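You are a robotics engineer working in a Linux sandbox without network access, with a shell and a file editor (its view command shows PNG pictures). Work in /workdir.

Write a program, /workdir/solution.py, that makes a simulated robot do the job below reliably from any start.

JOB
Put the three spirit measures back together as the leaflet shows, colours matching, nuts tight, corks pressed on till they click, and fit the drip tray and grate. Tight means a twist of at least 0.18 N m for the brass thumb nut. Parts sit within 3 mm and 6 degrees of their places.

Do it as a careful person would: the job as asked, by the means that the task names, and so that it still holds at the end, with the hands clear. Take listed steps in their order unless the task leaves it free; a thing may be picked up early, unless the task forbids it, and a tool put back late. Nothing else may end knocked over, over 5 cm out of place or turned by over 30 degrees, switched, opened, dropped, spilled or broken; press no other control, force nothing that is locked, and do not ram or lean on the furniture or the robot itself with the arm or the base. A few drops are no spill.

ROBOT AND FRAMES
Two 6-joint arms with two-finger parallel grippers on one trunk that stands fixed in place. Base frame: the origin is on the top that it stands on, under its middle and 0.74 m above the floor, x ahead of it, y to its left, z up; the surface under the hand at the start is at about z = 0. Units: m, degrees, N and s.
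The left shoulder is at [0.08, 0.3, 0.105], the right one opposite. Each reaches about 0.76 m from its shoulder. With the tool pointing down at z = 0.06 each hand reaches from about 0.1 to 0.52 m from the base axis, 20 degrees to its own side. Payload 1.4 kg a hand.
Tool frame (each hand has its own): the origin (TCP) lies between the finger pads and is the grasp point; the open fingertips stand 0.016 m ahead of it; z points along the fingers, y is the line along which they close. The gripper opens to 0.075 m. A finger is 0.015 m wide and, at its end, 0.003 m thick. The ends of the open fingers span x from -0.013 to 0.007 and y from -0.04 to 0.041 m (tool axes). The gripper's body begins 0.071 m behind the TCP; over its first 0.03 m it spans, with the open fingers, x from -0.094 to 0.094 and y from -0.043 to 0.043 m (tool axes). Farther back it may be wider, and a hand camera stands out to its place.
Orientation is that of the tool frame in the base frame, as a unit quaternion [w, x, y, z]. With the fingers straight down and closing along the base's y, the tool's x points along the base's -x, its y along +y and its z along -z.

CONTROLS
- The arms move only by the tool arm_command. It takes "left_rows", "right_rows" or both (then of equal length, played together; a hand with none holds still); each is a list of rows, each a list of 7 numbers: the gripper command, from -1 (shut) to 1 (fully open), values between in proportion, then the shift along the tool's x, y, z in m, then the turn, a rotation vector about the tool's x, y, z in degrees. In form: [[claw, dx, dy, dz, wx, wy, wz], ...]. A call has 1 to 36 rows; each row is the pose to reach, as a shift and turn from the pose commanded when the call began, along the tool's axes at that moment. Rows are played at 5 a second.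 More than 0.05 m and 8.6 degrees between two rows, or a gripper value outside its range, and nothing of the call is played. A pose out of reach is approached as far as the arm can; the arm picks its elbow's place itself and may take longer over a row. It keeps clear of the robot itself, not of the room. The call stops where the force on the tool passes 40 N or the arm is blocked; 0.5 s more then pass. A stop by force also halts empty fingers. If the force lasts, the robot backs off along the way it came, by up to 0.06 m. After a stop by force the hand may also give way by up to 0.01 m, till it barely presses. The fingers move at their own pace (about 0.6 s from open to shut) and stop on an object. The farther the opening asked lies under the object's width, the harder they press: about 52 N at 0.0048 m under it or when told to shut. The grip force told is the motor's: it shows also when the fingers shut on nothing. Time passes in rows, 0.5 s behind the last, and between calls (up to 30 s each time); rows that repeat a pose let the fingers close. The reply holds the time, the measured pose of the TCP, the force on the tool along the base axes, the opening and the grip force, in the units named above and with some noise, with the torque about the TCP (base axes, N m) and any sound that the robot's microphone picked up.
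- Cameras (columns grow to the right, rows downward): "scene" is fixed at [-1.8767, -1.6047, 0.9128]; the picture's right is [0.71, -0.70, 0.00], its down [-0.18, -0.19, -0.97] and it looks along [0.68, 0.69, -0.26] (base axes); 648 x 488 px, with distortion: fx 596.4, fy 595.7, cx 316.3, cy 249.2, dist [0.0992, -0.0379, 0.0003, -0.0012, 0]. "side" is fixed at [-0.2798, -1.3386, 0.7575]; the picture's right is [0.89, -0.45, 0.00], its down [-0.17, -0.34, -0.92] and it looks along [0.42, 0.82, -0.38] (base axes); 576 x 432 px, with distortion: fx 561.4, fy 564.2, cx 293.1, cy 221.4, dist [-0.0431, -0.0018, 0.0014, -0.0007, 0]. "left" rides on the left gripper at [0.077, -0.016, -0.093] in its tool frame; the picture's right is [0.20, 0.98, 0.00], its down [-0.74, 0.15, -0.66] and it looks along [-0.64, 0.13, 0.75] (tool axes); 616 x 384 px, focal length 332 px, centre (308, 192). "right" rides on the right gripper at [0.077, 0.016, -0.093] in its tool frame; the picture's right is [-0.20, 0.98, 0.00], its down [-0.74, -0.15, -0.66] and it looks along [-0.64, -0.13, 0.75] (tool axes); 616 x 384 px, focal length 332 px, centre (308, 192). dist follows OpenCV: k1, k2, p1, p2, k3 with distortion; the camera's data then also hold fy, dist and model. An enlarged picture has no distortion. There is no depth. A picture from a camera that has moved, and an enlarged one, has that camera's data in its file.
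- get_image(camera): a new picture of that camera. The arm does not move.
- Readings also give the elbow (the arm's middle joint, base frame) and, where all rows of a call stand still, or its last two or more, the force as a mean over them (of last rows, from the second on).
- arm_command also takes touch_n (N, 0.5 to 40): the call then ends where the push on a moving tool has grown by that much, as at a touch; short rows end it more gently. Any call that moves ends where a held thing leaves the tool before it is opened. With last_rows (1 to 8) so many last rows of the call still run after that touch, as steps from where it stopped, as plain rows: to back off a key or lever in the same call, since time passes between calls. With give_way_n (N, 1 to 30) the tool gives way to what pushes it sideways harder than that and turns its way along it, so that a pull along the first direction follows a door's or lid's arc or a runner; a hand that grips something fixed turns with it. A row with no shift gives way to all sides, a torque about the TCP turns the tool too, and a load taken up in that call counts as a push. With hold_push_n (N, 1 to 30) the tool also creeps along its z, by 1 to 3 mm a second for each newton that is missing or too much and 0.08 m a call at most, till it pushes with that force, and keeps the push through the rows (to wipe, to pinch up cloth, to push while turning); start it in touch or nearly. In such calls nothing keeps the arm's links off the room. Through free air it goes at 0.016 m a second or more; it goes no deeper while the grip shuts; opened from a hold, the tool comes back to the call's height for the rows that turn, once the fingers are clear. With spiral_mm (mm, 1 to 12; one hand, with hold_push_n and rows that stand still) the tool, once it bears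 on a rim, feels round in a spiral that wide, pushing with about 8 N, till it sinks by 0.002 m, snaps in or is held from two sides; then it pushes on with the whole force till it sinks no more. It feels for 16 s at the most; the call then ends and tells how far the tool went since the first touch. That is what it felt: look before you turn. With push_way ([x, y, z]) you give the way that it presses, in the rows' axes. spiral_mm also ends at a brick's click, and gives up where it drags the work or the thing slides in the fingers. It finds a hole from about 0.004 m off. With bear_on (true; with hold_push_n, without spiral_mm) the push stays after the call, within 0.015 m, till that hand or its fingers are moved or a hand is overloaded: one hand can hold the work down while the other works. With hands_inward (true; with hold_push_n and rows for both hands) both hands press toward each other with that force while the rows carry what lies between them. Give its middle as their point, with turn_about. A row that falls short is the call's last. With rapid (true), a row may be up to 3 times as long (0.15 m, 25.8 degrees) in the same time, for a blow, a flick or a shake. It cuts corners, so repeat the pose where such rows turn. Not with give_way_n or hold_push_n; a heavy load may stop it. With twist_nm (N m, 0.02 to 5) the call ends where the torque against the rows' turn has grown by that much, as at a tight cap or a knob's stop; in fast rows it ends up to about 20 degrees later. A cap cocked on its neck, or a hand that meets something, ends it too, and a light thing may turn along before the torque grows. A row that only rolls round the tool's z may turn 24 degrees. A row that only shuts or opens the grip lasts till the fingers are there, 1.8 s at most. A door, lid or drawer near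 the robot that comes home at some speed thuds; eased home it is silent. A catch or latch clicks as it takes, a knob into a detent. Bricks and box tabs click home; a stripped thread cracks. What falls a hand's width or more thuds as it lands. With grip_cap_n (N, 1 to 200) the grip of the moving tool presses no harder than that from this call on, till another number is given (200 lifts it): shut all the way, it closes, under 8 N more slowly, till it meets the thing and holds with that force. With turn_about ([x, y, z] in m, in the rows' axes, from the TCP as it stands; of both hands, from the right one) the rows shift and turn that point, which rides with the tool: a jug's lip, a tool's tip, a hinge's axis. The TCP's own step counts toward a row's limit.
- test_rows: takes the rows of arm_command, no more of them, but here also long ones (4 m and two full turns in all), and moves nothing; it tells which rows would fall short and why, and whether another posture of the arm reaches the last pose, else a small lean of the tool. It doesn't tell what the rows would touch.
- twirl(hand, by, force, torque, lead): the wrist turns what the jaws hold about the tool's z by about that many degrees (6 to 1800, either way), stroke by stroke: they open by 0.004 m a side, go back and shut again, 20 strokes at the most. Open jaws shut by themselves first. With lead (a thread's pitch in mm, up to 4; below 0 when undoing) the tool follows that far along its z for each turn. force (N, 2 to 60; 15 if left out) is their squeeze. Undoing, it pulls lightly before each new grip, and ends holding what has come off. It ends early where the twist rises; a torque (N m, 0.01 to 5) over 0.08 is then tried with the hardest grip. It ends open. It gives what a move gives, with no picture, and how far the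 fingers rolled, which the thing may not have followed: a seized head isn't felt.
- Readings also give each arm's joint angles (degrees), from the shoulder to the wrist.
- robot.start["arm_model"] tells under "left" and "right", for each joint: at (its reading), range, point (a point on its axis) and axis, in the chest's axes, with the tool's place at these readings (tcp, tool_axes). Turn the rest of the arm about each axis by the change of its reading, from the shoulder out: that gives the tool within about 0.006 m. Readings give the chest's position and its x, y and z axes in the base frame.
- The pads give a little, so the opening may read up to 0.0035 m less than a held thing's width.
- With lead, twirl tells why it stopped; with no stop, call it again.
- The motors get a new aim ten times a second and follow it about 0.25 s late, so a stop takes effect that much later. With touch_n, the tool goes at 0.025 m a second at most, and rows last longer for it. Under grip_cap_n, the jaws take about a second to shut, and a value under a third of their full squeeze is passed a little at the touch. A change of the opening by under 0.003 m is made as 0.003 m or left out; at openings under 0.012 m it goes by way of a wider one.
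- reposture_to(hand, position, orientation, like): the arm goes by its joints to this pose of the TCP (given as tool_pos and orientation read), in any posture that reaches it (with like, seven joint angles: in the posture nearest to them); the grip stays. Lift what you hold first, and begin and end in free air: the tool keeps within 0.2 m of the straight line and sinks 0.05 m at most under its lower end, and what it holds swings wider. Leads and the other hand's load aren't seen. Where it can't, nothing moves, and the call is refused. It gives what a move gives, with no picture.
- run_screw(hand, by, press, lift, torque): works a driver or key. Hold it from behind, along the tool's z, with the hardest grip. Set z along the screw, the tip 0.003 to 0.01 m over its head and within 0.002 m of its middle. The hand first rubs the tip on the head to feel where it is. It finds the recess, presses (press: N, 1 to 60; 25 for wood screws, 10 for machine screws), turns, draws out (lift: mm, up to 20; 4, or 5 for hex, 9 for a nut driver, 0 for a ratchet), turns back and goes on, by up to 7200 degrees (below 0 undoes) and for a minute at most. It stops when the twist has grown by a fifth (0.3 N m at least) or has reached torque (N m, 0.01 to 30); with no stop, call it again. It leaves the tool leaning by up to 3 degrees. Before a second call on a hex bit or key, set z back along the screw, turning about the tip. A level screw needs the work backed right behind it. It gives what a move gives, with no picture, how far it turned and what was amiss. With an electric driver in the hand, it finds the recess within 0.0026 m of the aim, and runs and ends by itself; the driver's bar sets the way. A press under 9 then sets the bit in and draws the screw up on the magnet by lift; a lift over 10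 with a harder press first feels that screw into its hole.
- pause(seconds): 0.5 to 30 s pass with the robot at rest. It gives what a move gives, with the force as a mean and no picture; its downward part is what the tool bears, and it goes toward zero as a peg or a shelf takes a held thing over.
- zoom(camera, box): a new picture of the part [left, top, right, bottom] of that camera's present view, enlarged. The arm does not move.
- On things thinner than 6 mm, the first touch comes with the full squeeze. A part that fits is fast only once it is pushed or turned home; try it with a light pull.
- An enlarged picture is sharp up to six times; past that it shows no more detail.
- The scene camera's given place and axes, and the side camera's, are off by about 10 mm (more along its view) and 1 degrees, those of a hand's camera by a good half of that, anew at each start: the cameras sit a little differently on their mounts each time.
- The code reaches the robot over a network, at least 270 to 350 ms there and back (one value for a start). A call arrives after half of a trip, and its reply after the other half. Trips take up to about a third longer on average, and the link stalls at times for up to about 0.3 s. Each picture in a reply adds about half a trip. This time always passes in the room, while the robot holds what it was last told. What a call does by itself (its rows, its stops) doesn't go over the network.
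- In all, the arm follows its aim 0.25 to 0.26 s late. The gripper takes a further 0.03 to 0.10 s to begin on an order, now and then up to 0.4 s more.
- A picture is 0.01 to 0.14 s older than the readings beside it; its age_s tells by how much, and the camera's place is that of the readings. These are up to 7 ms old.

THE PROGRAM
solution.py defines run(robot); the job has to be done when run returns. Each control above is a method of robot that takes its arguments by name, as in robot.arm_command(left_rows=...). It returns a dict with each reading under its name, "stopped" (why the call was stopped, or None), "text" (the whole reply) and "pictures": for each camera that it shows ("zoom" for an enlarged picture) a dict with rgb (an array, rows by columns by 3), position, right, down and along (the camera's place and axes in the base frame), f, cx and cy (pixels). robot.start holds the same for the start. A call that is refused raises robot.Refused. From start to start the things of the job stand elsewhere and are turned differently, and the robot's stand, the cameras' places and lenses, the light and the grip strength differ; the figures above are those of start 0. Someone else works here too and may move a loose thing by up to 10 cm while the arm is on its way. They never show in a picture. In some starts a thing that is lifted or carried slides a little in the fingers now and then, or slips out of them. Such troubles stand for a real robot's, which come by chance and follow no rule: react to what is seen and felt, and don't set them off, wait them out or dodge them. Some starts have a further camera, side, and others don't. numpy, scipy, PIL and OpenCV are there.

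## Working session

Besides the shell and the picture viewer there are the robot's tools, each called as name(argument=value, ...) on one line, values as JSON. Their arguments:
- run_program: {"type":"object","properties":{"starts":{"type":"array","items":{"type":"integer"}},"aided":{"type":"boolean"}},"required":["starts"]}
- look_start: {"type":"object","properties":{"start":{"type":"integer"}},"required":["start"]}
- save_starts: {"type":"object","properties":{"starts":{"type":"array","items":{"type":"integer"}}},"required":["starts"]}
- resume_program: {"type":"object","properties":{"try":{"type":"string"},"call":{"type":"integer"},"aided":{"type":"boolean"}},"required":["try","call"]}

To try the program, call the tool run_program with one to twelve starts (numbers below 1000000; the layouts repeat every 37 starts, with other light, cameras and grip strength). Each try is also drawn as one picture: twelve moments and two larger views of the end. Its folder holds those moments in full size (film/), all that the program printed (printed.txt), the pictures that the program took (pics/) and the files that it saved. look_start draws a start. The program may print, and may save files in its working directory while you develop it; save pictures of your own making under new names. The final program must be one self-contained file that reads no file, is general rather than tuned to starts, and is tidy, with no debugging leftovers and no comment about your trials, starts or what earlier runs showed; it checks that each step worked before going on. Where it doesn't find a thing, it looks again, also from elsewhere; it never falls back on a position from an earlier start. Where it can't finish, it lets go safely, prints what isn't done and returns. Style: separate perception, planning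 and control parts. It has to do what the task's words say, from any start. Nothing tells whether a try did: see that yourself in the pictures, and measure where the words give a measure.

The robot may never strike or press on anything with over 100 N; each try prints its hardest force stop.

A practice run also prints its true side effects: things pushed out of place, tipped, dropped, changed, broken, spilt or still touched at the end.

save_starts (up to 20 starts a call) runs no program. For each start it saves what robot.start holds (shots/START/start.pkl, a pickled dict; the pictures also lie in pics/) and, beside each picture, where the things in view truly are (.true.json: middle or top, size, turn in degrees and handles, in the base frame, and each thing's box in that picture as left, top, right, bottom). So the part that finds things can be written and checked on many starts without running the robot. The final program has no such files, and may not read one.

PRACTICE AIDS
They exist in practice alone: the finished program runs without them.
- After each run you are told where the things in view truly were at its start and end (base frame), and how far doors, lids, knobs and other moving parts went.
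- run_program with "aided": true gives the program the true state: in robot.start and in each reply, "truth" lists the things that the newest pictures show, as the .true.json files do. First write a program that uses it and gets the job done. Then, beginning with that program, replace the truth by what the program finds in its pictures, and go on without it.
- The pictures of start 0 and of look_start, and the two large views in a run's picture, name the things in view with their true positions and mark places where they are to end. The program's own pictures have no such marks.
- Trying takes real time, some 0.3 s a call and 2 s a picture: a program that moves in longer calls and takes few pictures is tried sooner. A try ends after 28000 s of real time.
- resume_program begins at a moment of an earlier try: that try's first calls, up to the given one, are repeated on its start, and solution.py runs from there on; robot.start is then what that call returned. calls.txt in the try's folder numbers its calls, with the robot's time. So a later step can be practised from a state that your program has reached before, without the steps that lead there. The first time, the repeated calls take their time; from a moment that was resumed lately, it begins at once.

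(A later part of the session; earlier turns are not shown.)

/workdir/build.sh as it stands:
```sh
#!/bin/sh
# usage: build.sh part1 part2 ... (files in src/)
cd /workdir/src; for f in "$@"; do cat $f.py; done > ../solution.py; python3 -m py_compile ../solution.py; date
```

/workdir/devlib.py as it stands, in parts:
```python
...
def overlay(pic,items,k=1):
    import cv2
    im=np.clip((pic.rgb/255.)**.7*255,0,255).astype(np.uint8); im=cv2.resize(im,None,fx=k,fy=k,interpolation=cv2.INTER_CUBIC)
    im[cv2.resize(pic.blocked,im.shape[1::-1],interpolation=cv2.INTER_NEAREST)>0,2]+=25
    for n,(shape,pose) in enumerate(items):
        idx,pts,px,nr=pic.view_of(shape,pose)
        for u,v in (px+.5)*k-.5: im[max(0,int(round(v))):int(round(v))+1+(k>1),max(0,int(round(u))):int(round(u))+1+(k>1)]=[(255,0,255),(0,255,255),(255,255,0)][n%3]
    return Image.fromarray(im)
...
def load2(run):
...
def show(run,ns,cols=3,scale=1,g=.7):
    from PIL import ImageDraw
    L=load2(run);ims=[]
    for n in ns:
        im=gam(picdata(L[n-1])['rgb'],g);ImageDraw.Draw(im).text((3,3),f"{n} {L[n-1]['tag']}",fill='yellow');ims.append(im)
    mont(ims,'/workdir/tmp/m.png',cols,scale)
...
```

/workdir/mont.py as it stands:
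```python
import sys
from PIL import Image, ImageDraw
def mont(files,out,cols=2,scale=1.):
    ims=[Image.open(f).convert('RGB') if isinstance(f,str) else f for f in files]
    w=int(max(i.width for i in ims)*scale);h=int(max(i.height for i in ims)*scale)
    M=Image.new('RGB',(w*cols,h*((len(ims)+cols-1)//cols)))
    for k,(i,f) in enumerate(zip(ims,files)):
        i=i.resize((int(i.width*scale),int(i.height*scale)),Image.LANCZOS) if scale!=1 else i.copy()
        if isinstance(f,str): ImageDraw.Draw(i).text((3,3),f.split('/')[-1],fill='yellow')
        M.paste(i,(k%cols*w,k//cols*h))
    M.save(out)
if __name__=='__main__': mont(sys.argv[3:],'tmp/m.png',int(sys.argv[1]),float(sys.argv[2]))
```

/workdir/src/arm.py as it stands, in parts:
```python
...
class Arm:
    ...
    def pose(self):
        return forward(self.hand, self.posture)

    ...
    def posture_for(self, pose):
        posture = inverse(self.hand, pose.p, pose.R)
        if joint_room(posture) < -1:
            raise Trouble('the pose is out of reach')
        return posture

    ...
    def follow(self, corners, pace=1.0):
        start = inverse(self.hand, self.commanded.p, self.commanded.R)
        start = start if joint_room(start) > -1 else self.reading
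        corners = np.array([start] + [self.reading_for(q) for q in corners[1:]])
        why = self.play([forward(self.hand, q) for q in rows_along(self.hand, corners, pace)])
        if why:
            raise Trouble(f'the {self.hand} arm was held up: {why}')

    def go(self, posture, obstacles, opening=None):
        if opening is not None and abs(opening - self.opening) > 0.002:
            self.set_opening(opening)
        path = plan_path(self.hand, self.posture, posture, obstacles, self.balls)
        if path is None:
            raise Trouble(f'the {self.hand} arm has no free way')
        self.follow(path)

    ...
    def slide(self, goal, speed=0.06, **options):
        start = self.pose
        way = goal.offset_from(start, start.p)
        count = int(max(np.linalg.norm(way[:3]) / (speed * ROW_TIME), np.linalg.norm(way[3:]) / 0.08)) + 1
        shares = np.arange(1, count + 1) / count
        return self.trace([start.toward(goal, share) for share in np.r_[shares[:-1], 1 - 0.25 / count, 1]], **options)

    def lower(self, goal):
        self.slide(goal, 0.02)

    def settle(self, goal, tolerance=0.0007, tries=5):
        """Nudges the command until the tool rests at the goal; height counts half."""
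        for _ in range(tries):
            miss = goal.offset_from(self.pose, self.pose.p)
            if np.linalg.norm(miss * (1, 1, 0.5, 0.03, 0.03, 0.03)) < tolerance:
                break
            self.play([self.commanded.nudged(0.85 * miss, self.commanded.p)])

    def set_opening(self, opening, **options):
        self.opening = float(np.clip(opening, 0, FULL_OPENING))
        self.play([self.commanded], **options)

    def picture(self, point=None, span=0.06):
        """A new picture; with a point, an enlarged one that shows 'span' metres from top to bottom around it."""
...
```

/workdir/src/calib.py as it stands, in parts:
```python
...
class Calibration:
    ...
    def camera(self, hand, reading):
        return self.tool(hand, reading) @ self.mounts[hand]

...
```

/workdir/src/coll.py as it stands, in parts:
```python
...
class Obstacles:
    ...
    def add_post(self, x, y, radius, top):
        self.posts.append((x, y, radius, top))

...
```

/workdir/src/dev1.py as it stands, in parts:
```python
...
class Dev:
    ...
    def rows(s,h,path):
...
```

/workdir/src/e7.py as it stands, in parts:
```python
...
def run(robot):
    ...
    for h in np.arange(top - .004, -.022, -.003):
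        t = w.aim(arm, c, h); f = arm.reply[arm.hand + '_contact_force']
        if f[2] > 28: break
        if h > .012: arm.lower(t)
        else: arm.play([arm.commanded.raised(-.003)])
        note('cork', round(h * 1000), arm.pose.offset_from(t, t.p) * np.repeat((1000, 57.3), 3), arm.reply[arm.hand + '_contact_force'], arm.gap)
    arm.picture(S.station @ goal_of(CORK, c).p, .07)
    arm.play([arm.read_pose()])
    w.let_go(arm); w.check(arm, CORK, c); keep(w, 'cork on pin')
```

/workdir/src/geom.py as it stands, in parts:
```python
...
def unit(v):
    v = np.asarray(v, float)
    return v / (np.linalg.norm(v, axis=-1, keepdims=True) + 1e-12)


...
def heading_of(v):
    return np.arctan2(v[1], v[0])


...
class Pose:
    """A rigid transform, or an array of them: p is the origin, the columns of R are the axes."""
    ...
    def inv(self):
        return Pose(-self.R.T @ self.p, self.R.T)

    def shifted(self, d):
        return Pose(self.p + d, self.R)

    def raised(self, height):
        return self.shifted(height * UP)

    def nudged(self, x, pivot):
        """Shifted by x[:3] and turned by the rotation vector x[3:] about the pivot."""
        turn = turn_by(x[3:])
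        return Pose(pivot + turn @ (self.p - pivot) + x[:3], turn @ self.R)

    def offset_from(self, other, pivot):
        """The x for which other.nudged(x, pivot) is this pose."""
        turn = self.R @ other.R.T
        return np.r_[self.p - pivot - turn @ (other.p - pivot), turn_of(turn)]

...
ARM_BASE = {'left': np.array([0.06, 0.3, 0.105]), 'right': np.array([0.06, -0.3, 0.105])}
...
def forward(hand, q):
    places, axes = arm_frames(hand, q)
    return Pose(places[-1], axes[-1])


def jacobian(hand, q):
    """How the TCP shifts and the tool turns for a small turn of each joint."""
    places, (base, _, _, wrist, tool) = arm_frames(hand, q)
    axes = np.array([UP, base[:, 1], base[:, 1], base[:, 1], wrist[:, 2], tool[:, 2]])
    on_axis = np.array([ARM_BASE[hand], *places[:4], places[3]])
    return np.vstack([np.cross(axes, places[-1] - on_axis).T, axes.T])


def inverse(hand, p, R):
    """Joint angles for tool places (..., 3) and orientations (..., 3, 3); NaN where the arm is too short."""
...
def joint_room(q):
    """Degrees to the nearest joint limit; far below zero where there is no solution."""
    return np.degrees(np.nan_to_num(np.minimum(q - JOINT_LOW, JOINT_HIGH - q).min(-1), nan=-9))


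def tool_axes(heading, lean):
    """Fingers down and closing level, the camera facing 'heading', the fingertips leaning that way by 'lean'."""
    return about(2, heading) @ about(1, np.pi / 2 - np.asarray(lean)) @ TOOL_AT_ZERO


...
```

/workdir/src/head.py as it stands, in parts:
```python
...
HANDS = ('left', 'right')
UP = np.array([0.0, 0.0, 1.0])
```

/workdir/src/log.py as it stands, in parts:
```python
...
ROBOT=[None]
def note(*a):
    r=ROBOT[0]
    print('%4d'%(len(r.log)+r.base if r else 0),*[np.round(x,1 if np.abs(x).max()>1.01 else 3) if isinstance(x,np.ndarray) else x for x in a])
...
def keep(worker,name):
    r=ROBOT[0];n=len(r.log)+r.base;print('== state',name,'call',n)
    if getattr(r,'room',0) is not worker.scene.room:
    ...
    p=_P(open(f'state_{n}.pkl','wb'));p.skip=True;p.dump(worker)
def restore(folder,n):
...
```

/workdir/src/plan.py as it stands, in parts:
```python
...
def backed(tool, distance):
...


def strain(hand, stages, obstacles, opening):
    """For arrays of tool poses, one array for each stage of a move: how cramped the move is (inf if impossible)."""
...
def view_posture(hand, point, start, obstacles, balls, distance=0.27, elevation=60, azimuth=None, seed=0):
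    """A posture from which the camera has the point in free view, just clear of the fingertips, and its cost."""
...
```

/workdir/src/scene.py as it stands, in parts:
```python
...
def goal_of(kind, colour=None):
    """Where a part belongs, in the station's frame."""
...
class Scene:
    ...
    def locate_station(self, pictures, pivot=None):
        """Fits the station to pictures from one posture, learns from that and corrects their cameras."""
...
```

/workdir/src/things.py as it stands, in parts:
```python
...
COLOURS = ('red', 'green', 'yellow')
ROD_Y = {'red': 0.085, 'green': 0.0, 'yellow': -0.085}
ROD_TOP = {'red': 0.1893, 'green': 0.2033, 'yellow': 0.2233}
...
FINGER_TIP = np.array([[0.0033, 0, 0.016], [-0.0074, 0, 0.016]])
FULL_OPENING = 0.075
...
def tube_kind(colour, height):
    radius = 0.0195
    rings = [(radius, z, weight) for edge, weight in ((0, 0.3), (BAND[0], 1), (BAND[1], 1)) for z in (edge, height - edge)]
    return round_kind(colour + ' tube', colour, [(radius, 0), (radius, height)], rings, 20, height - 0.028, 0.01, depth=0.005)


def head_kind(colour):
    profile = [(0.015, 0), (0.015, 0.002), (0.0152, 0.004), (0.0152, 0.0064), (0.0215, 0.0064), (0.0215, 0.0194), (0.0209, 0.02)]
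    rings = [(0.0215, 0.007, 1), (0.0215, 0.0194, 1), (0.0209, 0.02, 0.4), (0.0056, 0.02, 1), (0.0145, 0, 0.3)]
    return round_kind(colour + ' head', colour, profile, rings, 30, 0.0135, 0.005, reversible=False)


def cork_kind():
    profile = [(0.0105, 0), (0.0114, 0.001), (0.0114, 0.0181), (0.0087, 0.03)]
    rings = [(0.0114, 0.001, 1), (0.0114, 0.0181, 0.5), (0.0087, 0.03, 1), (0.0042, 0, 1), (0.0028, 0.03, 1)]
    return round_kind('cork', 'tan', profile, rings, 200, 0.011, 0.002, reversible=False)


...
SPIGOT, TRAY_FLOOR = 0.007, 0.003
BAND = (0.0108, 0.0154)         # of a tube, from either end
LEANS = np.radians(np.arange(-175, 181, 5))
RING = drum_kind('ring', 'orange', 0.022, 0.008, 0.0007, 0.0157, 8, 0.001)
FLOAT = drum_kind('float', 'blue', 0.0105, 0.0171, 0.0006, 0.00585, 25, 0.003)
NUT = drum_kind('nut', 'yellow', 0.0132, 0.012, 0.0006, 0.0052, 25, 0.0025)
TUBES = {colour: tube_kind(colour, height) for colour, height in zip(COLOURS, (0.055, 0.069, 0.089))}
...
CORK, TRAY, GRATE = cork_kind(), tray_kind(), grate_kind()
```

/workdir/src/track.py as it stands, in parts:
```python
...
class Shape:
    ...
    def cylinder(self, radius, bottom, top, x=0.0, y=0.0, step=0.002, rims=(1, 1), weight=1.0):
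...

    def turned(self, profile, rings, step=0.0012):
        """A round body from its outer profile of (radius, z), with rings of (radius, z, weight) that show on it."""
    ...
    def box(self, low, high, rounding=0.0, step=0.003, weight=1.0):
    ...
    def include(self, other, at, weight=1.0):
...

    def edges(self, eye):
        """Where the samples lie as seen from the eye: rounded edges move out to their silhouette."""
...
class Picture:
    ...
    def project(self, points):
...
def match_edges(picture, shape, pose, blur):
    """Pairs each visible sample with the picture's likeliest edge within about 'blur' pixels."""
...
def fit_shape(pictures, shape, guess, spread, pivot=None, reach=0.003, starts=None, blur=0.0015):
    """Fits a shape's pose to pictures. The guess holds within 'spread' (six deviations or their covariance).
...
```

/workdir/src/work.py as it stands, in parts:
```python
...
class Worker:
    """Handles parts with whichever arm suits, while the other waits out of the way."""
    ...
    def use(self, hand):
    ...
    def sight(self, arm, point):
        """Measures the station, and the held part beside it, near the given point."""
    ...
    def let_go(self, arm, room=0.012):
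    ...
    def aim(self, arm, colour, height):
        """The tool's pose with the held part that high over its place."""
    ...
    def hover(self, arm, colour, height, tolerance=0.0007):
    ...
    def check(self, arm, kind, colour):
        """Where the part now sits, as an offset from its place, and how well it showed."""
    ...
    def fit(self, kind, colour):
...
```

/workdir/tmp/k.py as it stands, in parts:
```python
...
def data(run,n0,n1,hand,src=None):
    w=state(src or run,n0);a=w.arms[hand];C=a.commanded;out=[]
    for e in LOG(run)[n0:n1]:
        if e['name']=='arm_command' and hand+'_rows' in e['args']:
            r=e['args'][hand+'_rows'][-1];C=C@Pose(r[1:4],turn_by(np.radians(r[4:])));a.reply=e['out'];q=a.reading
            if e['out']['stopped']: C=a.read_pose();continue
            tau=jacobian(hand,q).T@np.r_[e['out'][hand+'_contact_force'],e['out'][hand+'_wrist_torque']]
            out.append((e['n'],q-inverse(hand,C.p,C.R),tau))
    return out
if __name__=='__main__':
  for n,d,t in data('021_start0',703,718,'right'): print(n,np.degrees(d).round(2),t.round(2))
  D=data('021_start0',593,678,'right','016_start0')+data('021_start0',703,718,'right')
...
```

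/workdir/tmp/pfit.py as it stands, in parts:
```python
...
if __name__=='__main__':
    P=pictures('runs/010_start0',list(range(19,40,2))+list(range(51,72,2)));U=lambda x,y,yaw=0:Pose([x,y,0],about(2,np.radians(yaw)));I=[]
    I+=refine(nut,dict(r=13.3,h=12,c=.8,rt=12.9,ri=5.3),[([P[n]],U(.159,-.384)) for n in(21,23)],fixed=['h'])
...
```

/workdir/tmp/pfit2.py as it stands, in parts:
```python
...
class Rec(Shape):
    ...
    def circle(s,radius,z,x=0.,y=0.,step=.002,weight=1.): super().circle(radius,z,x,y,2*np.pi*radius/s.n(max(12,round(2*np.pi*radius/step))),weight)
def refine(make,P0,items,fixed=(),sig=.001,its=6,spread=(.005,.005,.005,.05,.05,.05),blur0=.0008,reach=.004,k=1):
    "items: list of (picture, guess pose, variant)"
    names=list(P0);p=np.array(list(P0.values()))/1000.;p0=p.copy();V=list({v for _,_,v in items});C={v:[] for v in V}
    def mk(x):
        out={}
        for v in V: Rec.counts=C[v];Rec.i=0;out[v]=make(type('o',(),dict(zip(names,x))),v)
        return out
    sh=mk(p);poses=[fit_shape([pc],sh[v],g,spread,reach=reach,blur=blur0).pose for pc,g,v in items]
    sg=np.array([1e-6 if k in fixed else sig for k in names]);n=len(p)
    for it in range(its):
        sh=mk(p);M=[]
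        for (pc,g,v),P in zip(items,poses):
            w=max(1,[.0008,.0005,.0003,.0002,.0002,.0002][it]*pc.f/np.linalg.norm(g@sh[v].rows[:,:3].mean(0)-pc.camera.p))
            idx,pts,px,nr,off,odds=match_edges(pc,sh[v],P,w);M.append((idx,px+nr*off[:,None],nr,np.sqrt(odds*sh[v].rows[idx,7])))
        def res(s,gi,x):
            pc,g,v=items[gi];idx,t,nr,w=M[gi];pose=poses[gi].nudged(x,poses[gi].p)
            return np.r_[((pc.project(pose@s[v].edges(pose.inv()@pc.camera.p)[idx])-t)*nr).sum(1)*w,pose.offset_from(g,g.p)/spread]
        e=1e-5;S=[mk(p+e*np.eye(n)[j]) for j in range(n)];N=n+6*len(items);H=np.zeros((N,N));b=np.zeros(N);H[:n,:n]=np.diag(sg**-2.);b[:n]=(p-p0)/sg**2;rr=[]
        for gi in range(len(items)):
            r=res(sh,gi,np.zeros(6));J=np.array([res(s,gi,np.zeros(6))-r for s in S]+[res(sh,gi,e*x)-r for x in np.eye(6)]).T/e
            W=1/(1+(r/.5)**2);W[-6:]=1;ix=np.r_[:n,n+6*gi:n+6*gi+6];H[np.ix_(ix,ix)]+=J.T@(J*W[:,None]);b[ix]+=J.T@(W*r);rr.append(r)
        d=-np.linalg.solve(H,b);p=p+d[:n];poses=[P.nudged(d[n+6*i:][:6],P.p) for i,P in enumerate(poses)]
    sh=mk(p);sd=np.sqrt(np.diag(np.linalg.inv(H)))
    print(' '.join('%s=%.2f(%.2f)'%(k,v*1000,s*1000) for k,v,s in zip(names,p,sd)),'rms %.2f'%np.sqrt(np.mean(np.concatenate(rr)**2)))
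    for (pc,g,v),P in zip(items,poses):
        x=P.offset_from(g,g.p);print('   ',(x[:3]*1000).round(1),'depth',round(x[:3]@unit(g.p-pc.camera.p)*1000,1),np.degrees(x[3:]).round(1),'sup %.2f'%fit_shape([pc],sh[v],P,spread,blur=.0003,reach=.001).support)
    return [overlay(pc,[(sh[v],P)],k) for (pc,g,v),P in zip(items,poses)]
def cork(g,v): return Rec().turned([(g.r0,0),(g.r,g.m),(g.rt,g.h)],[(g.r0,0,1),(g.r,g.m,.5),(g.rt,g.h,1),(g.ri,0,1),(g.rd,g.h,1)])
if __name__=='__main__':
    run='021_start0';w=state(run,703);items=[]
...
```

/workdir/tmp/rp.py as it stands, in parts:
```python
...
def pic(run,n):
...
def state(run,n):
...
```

```bash
cd /workdir; python3 - <<'E'
s=open('src/things.py').read()
s=s.replace("""    profile = [(0.0105, 0), (0.0114, 0.001), (0.0114, 0.0181), (0.0087, 0.03)]
    rings = [(0.0114, 0.001, 1), (0.0114, 0.0181, 0.5), (0.0087, 0.03, 1), (0.0042, 0, 1), (0.0028, 0.03, 1)]
""","""    profile = [(0.0112, 0), (0.01155, 0.0174), (0.0089, 0.0298)]
    rings = [(0.0112, 0, 1), (0.01155, 0.0174, 0.5), (0.0089, 0.0298, 1), (0.0042, 0, 1), (0.0028, 0.0298, 1)]
""")
open('src/things.py','w').write(s)
from devlib import *
L=load2('runs/021_start0');print({k:v for k,v in L[719]['out'].items() if 'left' not in k and 'right' not in k and 'chest' not in k and k!='text'})
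E
cat > src/e8.py <<'E'


STIFFNESS = np.array([80, 80, 80, 10, 10, 10.0])


def yielding(hand, q, force):
    """How far each joint has to be commanded ahead for the fingertips to press down with that force."""
    down = -force * UP
    return jacobian(hand, q).T @ np.r_[down, np.cross(forward(hand, q).R @ FINGER_TIP[0], down)] / STIFFNESS


def press_pose(w, c, top):
    S = w.scene; goal = S.station @ goal_of(CORK, c); best = []
    for hand in HANDS:
        obstacles = w.obstacles(hand, bare_rod=c)
        heading, lean = np.meshgrid(heading_of(goal.p - ARM_BASE[hand]) + np.radians(np.arange(-60, 61, 10)), np.radians(np.arange(10, 61, 2.5)))
        tools = Pose(goal.p + 0 * lean.reshape(-1, 1), tool_axes(heading.ravel(), lean.ravel())) @ Pose(-FINGER_TIP[0])
        cost = strain(hand, [tools.raised(top + .015), tools.raised(CORK.height)], obstacles, .004)
        for i in np.flatnonzero(cost < 5):
            q = inverse(hand, tools[i].raised(CORK.height + .005).p, tools.R[i]); y = yielding(hand, q, 25)
            best.append((cost[i] + np.abs(np.degrees(y)).max() / 10 + max(0, -joint_room(q + y)) / 2, hand, tools[i], np.degrees(lean.ravel()[i]), np.degrees(q), np.degrees(y)))
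    best = min(best, key=lambda b: b[0]); note('press', best[0], best[1], *best[3:])
    return best[1], goal.inv() @ best[2]


def gallery(w):
    S = w.scene
    for hand in HANDS[::-1]:
        arm = w.use(hand); arm.set_opening(FULL_OPENING); middle = S.station @ (0, 0, .13); toward = heading_of(ARM_BASE[hand] - middle)
        for turn, el in ((.6, 25), (-.5, 40)):
            q, _ = view_posture(hand, middle, arm.posture, w.obstacles(hand), arm.balls, .24, el, toward + turn)
            if q is None: continue
            arm.go(q, w.obstacles(hand)); ROBOT[0].tag = 'gallery%s%d' % (hand, el); S.locate_station([arm.picture()])
            for c in COLOURS:
                for z in (ROD_TOP[c] - .025, .085): arm.picture(S.station @ (0, ROD_Y[c], z), .075)
            ROBOT[0].tag = None


def run(robot):
    w = restore('021_start0', 703); S = w.scene; c = 'green'; arm = w.arms['right']; top = ROD_TOP[c] - goal_of(CORK, c).p[2]
    arm.held.pose = arm.held.pose.shifted(.005 * unit(arm.held.pose.p - S.calibration.mounts['right'].p))
    w.sight(arm, S.station @ (0, 0, ROD_TOP[c])); w.hover(arm, c, top + .002, .0005)
    w.sight(arm, S.station @ (0, 0, ROD_TOP[c])); w.hover(arm, c, top + .002, .0005)
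    for h in np.arange(top - .001, -.004, -.003):
        t = w.aim(arm, c, h); arm.lower(t); miss = arm.pose.offset_from(t, t.p)
        note('cork', round(h * 1000), miss * np.repeat((1000, 57.3), 3), arm.reply[arm.hand + '_contact_force'], arm.gap)
        if miss[2] > .008: break
    arm.picture(S.station @ (0, 0, ROD_TOP[c]), .06)
    h = (arm.pose @ arm.held.pose).p[2] - goal_of(CORK, c).p[2]
    if h > top - .002: keep(w, 'missed'); return
    arm.slide(w.aim(arm, c, h)); w.let_go(arm)
    offset, _ = w.check(arm, CORK, c); keep(w, 'cork on pin')
    S.fitted.append((CORK, c)); height = h + CORK.height
    hand, tool = press_pose(w, c, height); at = lambda h: (S.station @ goal_of(CORK, c) @ tool).raised(h)
    arm.slide(backed(arm.pose, .02)); arm = w.use(hand); obstacles = w.obstacles(hand); obstacles.add_post(*at(0).p[:2], .012, ROD_TOP[c] + .03)
    arm.go(arm.posture_for(at(height + .015)), obstacles, .004)
    S.fitted.pop(); S.locate_station([arm.picture()], S.station @ (0, 0, ROD_TOP[c])); S.fitted.append((CORK, c))
    arm.slide(at(height + .004)); arm.settle(at(height + .004)); arm.picture(S.station @ (0, 0, ROD_TOP[c]), .07); keep(w, 'over cork')
    arm.lower(at(height - .003))
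    for force in np.arange(3, 34, 2.):
        h = arm.pose.p[2] - at(0).p[2]; q = arm.posture_for(at(h - .001))
        arm.follow([q, q + yielding(hand, q, force)], .5); h = arm.pose.p[2] - at(0).p[2]
        note('push', force, 'gap %.1f' % ((h - CORK.height) * 1000), arm.pose.offset_from(at(h), at(h).p) * np.repeat((1000, 57.3), 3), arm.reply[hand + '_contact_force'])
        if 'click' in arm.reply['text']: print(arm.reply['text'][-300:], [k for k in arm.reply if 'left' not in k and 'right' not in k]); break
    arm.picture(S.station @ (0, 0, ROD_TOP[c]), .07)
    arm.follow([q, arm.posture_for(at(h))], .5); arm.slide(at(h + .03)); w.check(arm, CORK, c); keep(w, 'cork pressed')
    gallery(w); keep(w, 'gallery')
E
./build.sh head geom coll track things calib find scene plan arm work e8 log; cd tmp; python3 - <<'E'
from rp import *
w=state('021_start0',703)
exec(open('/workdir/src/e8.py').read(),G:=Worker.fit.__globals__)
G['note']=print
for c in COLOURS: G['press_pose'](w,c,.05)
E
```

```text
{'stopped': None, 'time_s': 1232.3, 'heard': 'thud', 'truth': [{'name': 'orange seal ring', 'centre': [0.345, -0.15, 0.082], 'size': [0.044, 0.044, 0.008], 'yaw': -99.0, 'tilt': 0, 'foot_top_z': [0.078, 0.086]}, {'name': 'blue float', 'centre': [0.346, -0.235, 0.103], 'size': [0.021, 0.021, 0.017], 'yaw': 40.0, 'tilt': 0, 'foot_top_z': [0.094, 0.111]}, {'name': 'red-banded sight tube', 'centre': [0.345, -0.065, 0.113], 'size': [0.039, 0.039, 0.055], 'yaw': -125.0, 'tilt': 0, 'foot_top_z': [0.086, 0.141]}, {'name': 'red measure head', 'centre': [0.344, -0.065, 0.144], 'size': [0.043, 0.043, 0.02], 'yaw': -149.0, 'tilt': 0, 'foot_top_z': [0.134, 0.154]}, {'name': 'orange seal ring', 'centre': [0.345, -0.065, 0.082], 'size': [0.044, 0.044, 0.008], 'yaw': -107.0, 'tilt': 0, 'foot_top_z':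 [0.078, 0.086]}, {'name': 'blue float', 'centre': [0.345, -0.15, 0.103], 'size': [0.021, 0.021, 0.017], 'yaw': 129.0, 'tilt': 0, 'foot_top_z': [0.094, 0.111]}, {'name': 'green-banded sight tube', 'centre': [0.345, -0.15, 0.12], 'size': [0.039, 0.039, 0.069], 'yaw': 31.0, 'tilt': 0, 'foot_top_z': [0.086, 0.155]}, {'name': 'green measure head', 'centre': [0.345, -0.15, 0.158], 'size': [0.043, 0.043, 0.02], 'yaw': 21.0, 'tilt': 0, 'foot_top_z': [0.148, 0.168]}, {'name': 'orange seal ring', 'centre': [0.345, -0.235, 0.082], 'size': [0.044, 0.044, 0.008], 'yaw': 64.0, 'tilt': 0, 'foot_top_z': [0.078, 0.086]}, {'name': 'blue float', 'centre': [0.346, -0.065, 0.103], 'size': [0.021, 0.021, 0.017], 'yaw': 121.0, 'tilt': 0, 'foot_top_z': [0.094, 0.111]}, {'name': 'yellow-banded sight tube', 'centre': [0.346, -0.235, 0.13], 'size': [0.039, 0.039, 0.089], 'yaw': -172.0, 'tilt': 0, 'foot_top_z': [0.086, 0.175]}, {'name': 'yellow measure head', 'centre': [0.345, -0.235, 0.178], 'size': [0.043, 0.043, 0.02], 'yaw': -97.0, 'tilt': 0, 'foot_top_z': [0.168, 0.188]}, {'name': 'black drip tray', 'centre': [0.569, 0.113, 0.009], 'size': [0.22, 0.055, 0.017], 'yaw': 59.0, 'tilt': 0, 'foot_top_z': [0.0, 0.017]}, {'name': 'steel drip grate', 'centre': [0.473, -0.464, 0.013], 'size': [0.211, 0.046, 0.026], 'yaw': -106.0, 'tilt': 0, 'foot_top_z': [0.0, 0.026]}, {'name': 'brass thumb nut', 'centre': [0.159, -0.384, 0.006], 'size': [0.027, 0.027, 0.012], 'yaw': -69.0, 'tilt': 0, 'foot_top_z': [0.0, 0.012]}, {'name': 'bottle cork', 'centre': [0.365, 0.036, 0.012], 'size': [0.023, 0.023, 0.03], 'yaw': 90.0, 'tilt': 90, 'foot_top_z': [0.0, 0.023]}]}
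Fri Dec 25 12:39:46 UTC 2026
press 1.9700770481866035 right 45.0 [ 53.6319   3.5784  -4.1131  66.5637 -39.299   54.9312] [ 0.      5.9698  5.6747 10.386  11.1913 -0.    ]
press 2.0947024881767184 right 42.5 [ 40.9865  -8.7837   4.0502  65.7875 -32.5918  44.2429] [ 0.      5.1567  5.8785 12.7631  8.8233 -0.    ]
press 2.111492937907437 right 59.99999999999999 [ 38.1031 -22.4524  18.2491  58.2086 -51.8303  47.2633] [ 0.      4.2775  6.0828 14.2929 14.1215  0.    ]
```

resume_program(try="021_start0", call=703, aided=true)

```text
start 0: the program ran to its end; ended at 1327 s after 92 calls; force stops 0; side effects: none; picture: runs/022_start0/film.png
truly, at the start (base frame, m): orange seal ring middle [0.464, -0.259, 0.004], turned 13.0 degrees; blue float middle [0.318, 0.267, 0.009], turned 101.0 degrees; red-banded sight tube middle [0.137, -0.072, 0.028], turned 174.0 degrees; red measure head middle [0.365, -0.374, 0.01], turned -139.0 degrees; orange seal ring middle [0.479, -0.179, 0.004], turned 2.0 degrees; blue float middle [0.245, 0.231, 0.009], turned 172.0 degrees; green-banded sight tube middle [0.517, -0.114, 0.035], turned 93.0 degrees; green measure head middle [0.166, -0.251, 0.01], turned -82.0 degrees; orange seal ring middle [0.247, 0.303, 0.004], turned 6.0 degrees; blue float middle [0.435, 0.158, 0.009], turned 101.0 degrees; yellow-banded sight tube middle [0.312, 0.049, 0.045], turned 178.0 degrees; yellow measure head middle [0.18, -0.139, 0.01], turned -108.0 degrees; black drip tray middle [0.569, 0.113, 0.009], turned 59.0 degrees; steel drip grate middle [0.473, -0.464, 0.013], turned -106.0 degrees; brass thumb nut middle [0.159, -0.384, 0.006], turned -69.0 degrees; bottle cork middle [0.365, 0.036, 0.012], turned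 90.0 degrees
truly, at the end (base frame, m): orange seal ring middle [0.345, -0.15, 0.082], turned -99.0 degrees; blue float middle [0.346, -0.235, 0.103], turned 40.0 degrees; red-banded sight tube middle [0.345, -0.065, 0.113], turned -125.0 degrees; red measure head middle [0.344, -0.065, 0.144], turned -149.0 degrees; orange seal ring middle [0.345, -0.065, 0.082], turned -107.0 degrees; blue float middle [0.345, -0.15, 0.103], turned 129.0 degrees; green-banded sight tube middle [0.345, -0.15, 0.12], turned 31.0 degrees; green measure head middle [0.345, -0.15, 0.158], turned 21.0 degrees; orange seal ring middle [0.345, -0.235, 0.082], turned 64.0 degrees; blue float middle [0.346, -0.065, 0.103], turned 121.0 degrees; yellow-banded sight tube middle [0.346, -0.235, 0.13], turned -172.0 degrees; yellow measure head middle [0.345, -0.235, 0.178], turned -97.0 degrees; black drip tray middle [0.569, 0.113, 0.009], turned 59.0 degrees; steel drip grate middle [0.473, -0.464, 0.013], turned -106.0 degrees; brass thumb nut middle [0.159, -0.384, 0.006], turned -69.0 degrees; bottle cork middle [0.365, 0.036, 0.012], turned 90.0 degrees
  0.565 -0.842  0.238 -0.201 -0.078] [0.3, 0.0, 0.8] 0.0205
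 722 cork 4 [ 0.7 -0.3  1.5  0.4 -0.5 -0.2] [-1.1, -1.0, 0.8] 0.0205
 723 cork 1 [ 0.2  0.7  4.   0.5 -0.9 -0.5] [-2.5, -2.2, 3.8] 0.0205
 724 cork -2 [ 0.8 -0.8  6.8  0.9 -1.  -0.4] [-4.2, -1.9, 5.9] 0.0205
 729 station right doubt [0.8 1.8 2.1] shift [ 0.3 -1.1  0.7 -0.1 -0.  -0.1] 0.69 469
 729 check cork green [-0.4  0.1  6.2] [-0.319 -0.795 -0.   ] 0.73
== state cork on pin call 729
 729 press 2.003050582731868 right 37.5 [ 17.8  -5.5  -0.9  70.3  27.9 -43.7] [ 0.   5.2  5.7 11.4 -7.3  0. ]
 733 station right doubt [2.  1.7 2. ] shift [ 0.8  1.7  0.9  0.1 -0.1 -0.1] 0.59 942
== state over cork call 739
 741 push 3.0 gap 7.4 [ 1.4  0.7  0.   0.6 -1.  -0.2] [-3.2, 0.4, 0.8]
 742 push 5.0 gap 7.1 [ 1.1  1.1  0.   0.4 -0.6 -0.2] [0.7, 0.3, 5.8]
 743 push 7.0 gap 6.7 [ 1.7  0.4  0.   0.3 -0.7 -0.2] [0.1, 0.1, 7.7]
 744 push 9.0 gap 6.1 [ 1.5  0.6  0.   0.3 -0.5 -0.2] [-1.1, 0.0, 8.1]
 745 push 11.0 gap 5.7 [ 1.4  0.2  0.   0.3 -0.5 -0.2] [-1.3, 1.3, 10.4]
 746 push 13.0 gap 5.0 [ 0.391  0.561  0.     0.266 -0.319 -0.213] [-1.5, 0.3, 11.4]
   #747 heard: snap
 747 push 15.0 gap 3.7 [-0.129 -0.028  0.     0.16  -0.211 -0.287] [0.3, -0.8, 14.5]
 748 push 17.0 gap 3.2 [-0.84  -0.229  0.     0.047  0.034 -0.278] [-0.8, 0.6, 16.9]
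 749 push 19.0 gap 1.1 [-0.763 -0.419  0.    -0.027  0.359 -0.328] [-0.3, 0.1, 19.3]
 750 push 21.0 gap -2.1 [-0.685 -0.509  0.    -0.132  0.546 -0.26 ] [-1.1, 0.1, 19.6]
 751 push 23.0 gap -2.8 [-0.773 -0.972  0.    -0.027  0.12  -0.509] [-0.2, 0.0, 23.5]
 752 push 25.0 gap -3.2 [-1.2 -0.4  0.   0.1 -0.2 -0.4] [-1.9, -1.3, 23.9]
 753 push 27.0 gap -3.4 [-1.3 -0.7  0.   0.1 -0.2 -0.4] [-0.8, -0.4, 26.8]
 754 push 29.0 gap -3.9 [-1.6 -0.3  0.   0.  -0.1 -0.3] [-2.4, 0.1, 28.1]
 755 push 31.0 gap -4.3 [-1.4 -0.8  0.  -0.   0.  -0.4] [-3.1, 0.0, 27.9]
 756 push 33.0 gap -4.5 [-1.6 -0.9  0.  -0.1 -0.  -0.4] [-1.5, -0.4, 33.3]
 760 station right doubt [1.9 1.5 1.7] shift [-0.024  0.882  0.34   0.107  0.08  -0.1  ] 0.64 540
 760 check cork green [0.4 0.9 5.1] [ 0.345 -0.438  0.001] 0.66
== state cork pressed call 760
 763 station right doubt [1.7 2.3 2.9] shift [-0.5  2.3 -0.3 -0.1  0.   0.1] 0.66 2959
 771 station right doubt [0.8 2.2 2.2] shift [ 1.2  0.4 -3.   0.6  0.3 -0.2] 0.63 3097
 781 station left doubt [2.7 2.6 3.6] shift [-1.4 -1.3  0.1 -0.3  0.4 -0.1] 0.73 3352
 789 station left doubt [2.8 2.8 3.3] shift [-2.7 -1.2 -0.9  0.1 -0.3  0. ] 0.71 2649
== state gallery call 795
```

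```bash
cd /workdir; grep -v station runs/022_start0/printed.txt | cut -c1-150 | head -14; python3 - <<'E'
from devlib import *
L=load2('runs/022_start0')
ns=[e['n'] for e in L if e and e.get('pics')]
print(ns)
show('runs/022_start0',ns[4:10]+[763,766,784],3,.8)
E
```

```text
 704 held cork [-1.3 -0.  -0.4] [-0.008 -0.267  0.196] 0.85 114 gap 0.0205
 706 hover 0.025 [0.633 0.908 0.297] [0.7, -0.3, 0.9]
 712 held cork [-0.065  0.009  0.081] [ 0.001 -0.17  -0.047] 0.8 115 gap 0.0205
 714 hover 0.025 [-0.299  0.659  0.071] [-0.2, 0.7, -0.7]
 716 cork 22 [-0.1  1.1 -1.1  0.4 -0.2  0.2] [0.4, 0.7, 1.9] 0.0205
 717 cork 19 [-0.3  0.4  1.1  0.3 -0.2 -0.2] [1.4, -0.1, 1.9] 0.0205
 718 cork 16 [ 0.2  0.2 -1.5 -0.   0.  -0.1] [0.2, -1.0, 0.7] 0.0205
 719 cork 13 [ 0.3 -0.1 -1.5  0.  -0.1 -0.1] [0.3, 0.9, 1.0] 0.0205
 720 cork 10 [-0.3  0.8 -1.4  0.1 -0.1  0.1] [1.4, 0.1, 1.7] 0.0205
 721 cork 7 [ 0.286  0.565 -0.842  0.238 -0.201 -0.078] [0.3, 0.0, 0.8] 0.0205
 722 cork 4 [ 0.7 -0.3  1.5  0.4 -0.5 -0.2] [-1.1, -1.0, 0.8] 0.0205
 723 cork 1 [ 0.2  0.7  4.   0.5 -0.9 -0.5] [-2.5, -2.2, 3.8] 0.0205
 724 cork -2 [ 0.8 -0.8  6.8  0.9 -1.  -0.4] [-4.2, -1.9, 5.9] 0.0205
 729 check cork green [-0.4  0.1  6.2] [-0.319 -0.795 -0.   ] 0.73
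[704, 705, 712, 713, 725, 729, 733, 739, 757, 760, 763, 764, 765, 766, 767, 768, 769, 771, 772, 773, 774, 775, 776, 777, 781, 782, 783, 784, 785, 786, 787, 789, 790, 791, 792, 793, 794, 795]
```

View /workdir/tmp/m.png

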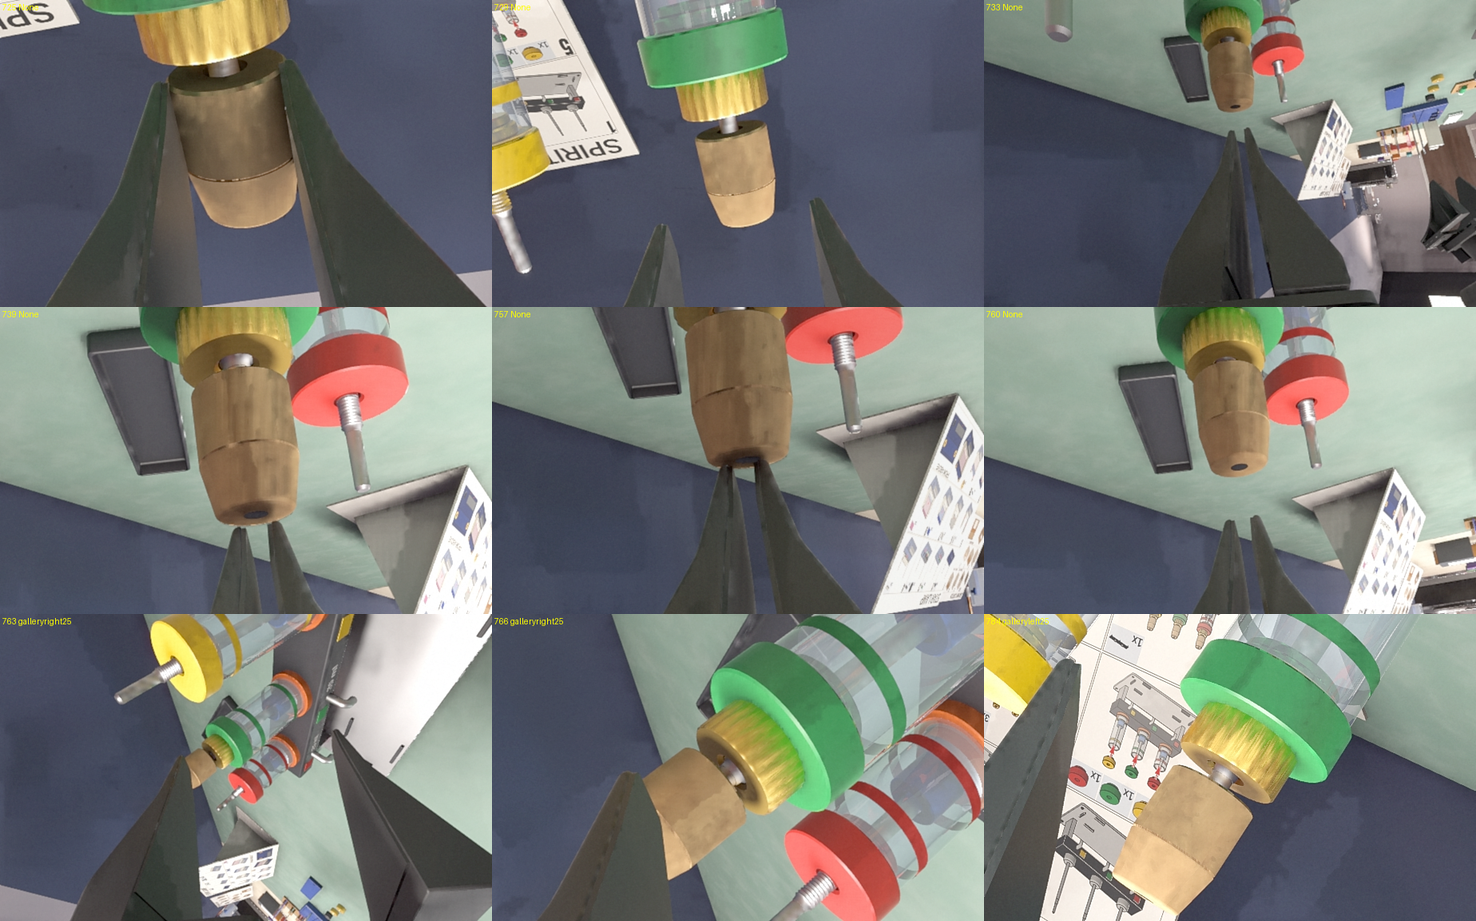

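```bash
cd /workdir
cd tmp; python3 - <<'E'
s=open('pfit2.py').read()
s=s[:s.index("if __name__")]
s=s.replace("fit_shape([pc],","fit_shape(pc,").replace("""        for (pc,g,v),P in zip(items,poses):
            w=max(1,[.0008,.0005,.0003,.0002,.0002,.0002][it]*pc.f/np.linalg.norm(g@sh[v].rows[:,:3].mean(0)-pc.camera.p))
            idx,pts,px,nr,off,odds=match_edges(pc,sh[v],P,w);M.append((idx,px+nr*off[:,None],nr,np.sqrt(odds*sh[v].rows[idx,7])))""","""        for (pcs,g,v),P in zip(items,poses):
          M.append([])
          for pc in pcs:
            w=max(1,[.0008,.0005,.0003,.0002,.0002,.0002][it]*pc.f/np.linalg.norm(g@sh[v].rows[:,:3].mean(0)-pc.camera.p))
            idx,pts,px,nr,off,odds=match_edges(pc,sh[v],P,w);M[-1].append((pc,idx,px+nr*off[:,None],nr,np.sqrt(odds*sh[v].rows[idx,7])))""").replace("""pc,g,v=items[gi];idx,t,nr,w=M[gi];pose=poses[gi].nudged(x,poses[gi].p)
            return np.r_[((pc.project(pose@s[v].edges(pose.inv()@pc.camera.p)[idx])-t)*nr).sum(1)*w,pose.offset_from(g,g.p)/spread]""","""pcs,g,v=items[gi];pose=poses[gi].nudged(x,poses[gi].p);E=pose@s[v].edges(pose.inv()@pcs[0].camera.p)
            return np.concatenate([((pc.project(E[idx])-t)*nr).sum(1)*w for pc,idx,t,nr,w in M[gi]]+[pose.offset_from(g,g.p)/spread])""").replace("g.p-pc.camera.p)*1000","g.p-pc[0].camera.p)*1000").replace("return [overlay(pc,[(sh[v],P)],k) for (pc,g,v),P in zip(items,poses)]","return [overlay(p,[(sh[v],P)],k) for (pc,g,v),P in zip(items,poses) for p in pc]")
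open('pfit2.py','w').write(s)
E
cat > pf3.py <<'E'
from pfit2 import *
def make(g,v):
    S=Rec();S.box((-g.bw,-g.bl,g.bz),(g.bw,g.bl,.078),rounding=.0016,step=.004)
    for c,y in ROD_Y.items():
        k=c[0];top=getattr(g,'top'+k);H=dict(r=.055,g=.069,y=.089)[k];o=lambda n:np.array([getattr(g,n+k+'x'),getattr(g,n+k+'y')+y,0])
        if k!='g':
            r=Rec();r.cylinder(g.pr,top-.023,top-.0013,rims=(0,.5),step=.0015);r.circle(g.pt,top);r.cylinder(.00394,top-.0345,top-.0245,rims=(0,0),weight=.3);S.include(r,np.array([0,y,0]))
        S.include(Rec().turned([(g.rr,.0787),(g.rr,g.rz)],[(g.rr,.0787,.5),(g.rr,g.rz,1)]),o('r'))
        t=Rec().turned([(g.tr,.086),(g.tr,.086+H)],[(g.tr,z,1) for z in(.086+g.b0,.086+g.b1,.086+H-g.b2,.086+H-g.b3)]);S.include(t,o('t'))
        z=.086+H;S.include(Rec().turned([(g.hr,z+g.h0),(g.hr,z+g.h1),(g.hr-g.hc,z+g.h2)],[(g.hr,z+g.h0,1),(g.hr,z+g.h1,1),(g.hr-g.hc,z+g.h2,.5),(g.hi,z+g.h2,1)]),o('h'))
        if k=='g':
            z+=.013;S.include(Rec().turned([(g.nr,z+g.n0),(g.nr,z+g.n1),(g.nt,z+g.n2)],[(g.nr,z+g.n0,.5),(g.nr,z+g.n1,1),(g.nt,z+g.n2,.5),(g.ni,z+g.n2,1)]),np.zeros(3))
            z+=g.cz;f=g.cs/.03;S.include(Rec().turned([(.01128*f,z),(.01168*f,z+.01755*f),(.00901*f,z+.03*f)],[(.01128*f,z,1),(.01168*f,z+.01755*f,.5),(.00901*f,z+.03*f,1),(g.cd,z+.03*f,1)]),np.array([g.cx,g.cy,0]))
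    return S
P0=dict(bw=27.6,bl=124.3,bz=53.4,topr=189.3,topg=203.3,topy=223.3,pr=2.8,pt=2,rr=22,rz=85.3,tr=19.5,b0=10.8,b1=15.4,b2=10.8,b3=15.4,hr=21.5,h0=0,h1=12.4,h2=13,hc=.6,hi=5.6,nr=13.2,n0=.6,n1=11.4,n2=12,nt=12.6,ni=5.2,cz=17,cs=29.8,cd=2.8,cx=0,cy=0)
P0.update({n+k+a:0 for n in 'rth' for k in 'rgy' for a in 'xy'})
run='022_start0';items=[]
for n0 in (763,771,781,789):
    ps=[pic(run,n) for n in range(n0,n0+7)]
    for p in ps: p.camera=ps[1].camera
    items.append((ps,ps[1].scene.station,0))
for n in (760,):
    p=pic(run,n);items.append(([p],p.scene.station,0))
I=refine(make,P0,items,fixed=['topg'],sig=.0006,spread=(.005,.005,.005,.02,.02,.02),k=1)
mont([I[i] for i in(3,4,10,17,18,24)],'/workdir/tmp/m.png',3,1)
E
python3 pf3.py
```

```text
bw=27.55(0.02) bl=124.38(0.05) bz=53.44(0.08) topr=189.27(0.05) topg=203.30(0.00) topy=223.36(0.06) pr=2.83(0.01) pt=1.96(0.04) rr=22.05(0.01) rz=85.52(0.02) tr=19.55(0.01) b0=11.13(0.03) b1=15.78(0.03) b2=11.24(0.03) b3=15.86(0.03) hr=21.45(0.01) h0=0.61(0.04) h1=12.39(0.04) h2=13.11(0.04) hc=0.53(0.01) hi=5.55(0.02) nr=13.29(0.02) n0=0.45(0.05) n1=11.75(0.05) n2=12.11(0.04) nt=12.88(0.03) ni=5.34(0.04) cz=17.31(0.05) cs=29.80(0.03) cd=2.73(0.12) cx=-0.05(0.02) cy=0.07(0.03) rrx=0.26(0.03) rry=-0.35(0.03) rgx=0.25(0.02) rgy=-0.09(0.02) ryx=0.48(0.03) ryy=0.35(0.04) trx=0.30(0.02) try=-0.34(0.03) tgx=-0.16(0.02) tgy=0.33(0.02) tyx=0.77(0.02) tyy=0.07(0.03) hrx=-0.46(0.02) hry=0.21(0.03) hgx=0.22(0.02) hgy=-0.07(0.02) hyx=-0.11(0.03) hyy=0.05(0.03) rms 0.46
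    [-0.1 -0.8  0.5] depth -0.8 [-0.  -0.2 -0.3] sup 0.74
    [-0.5  0.4 -0.4] depth 0.0 [0.3 0.4 0.4] sup 0.74
    [-0.3 -0.1  0.1] depth -0.3 [-0.1 -0.  -0.2] sup 0.78
    [-0.1  0.4  0.4] depth -0.6 [-0.  -0.1  0.1] sup 0.79
    [-0.7  1.6  0. ] depth 0.5 [ 0.   0.3 -0.2] sup 0.70
```

```bash
cd /workdir; python3 - <<'E'
s=open('src/things.py').read()
s=s.replace("""    profile = [(0.015, 0), (0.015, 0.002), (0.0152, 0.004), (0.0152, 0.0064), (0.0215, 0.0064), (0.0215, 0.0194), (0.0209, 0.02)]
    rings = [(0.0215, 0.007, 1), (0.0215, 0.0194, 1), (0.0209, 0.02, 0.4), (0.0056, 0.02, 1), (0.0145, 0, 0.3)]""","""    profile = [(0.015, 0), (0.015, 0.002), (0.0152, 0.004), (0.0152, 0.0075), (0.02145, 0.0075), (0.02145, 0.0194), (0.0209, 0.02)]
    rings = [(0.02145, 0.0075, 1), (0.02145, 0.0194, 1), (0.0209, 0.02, 0.4), (0.00555, 0.02, 1), (0.0145, 0, 0.3)]""")
s=s.replace("BAND = (0.0108, 0.0154) ","BAND = (0.0112, 0.0158) ").replace("radius = 0.0195\n","radius = 0.01955\n")
s=s.replace("0.022, 0.008, 0.0007, 0.0157","0.02205, 0.008, 0.0005, 0.0157").replace("0.0132, 0.012, 0.0006, 0.0052","0.0133, 0.012, 0.0004, 0.0053")
open('src/things.py','w').write(s)
from devlib import *
show('runs/010_start0',[25,27,29,67,69,71],3,.85,.55)
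E
```

```text
(no output)
```

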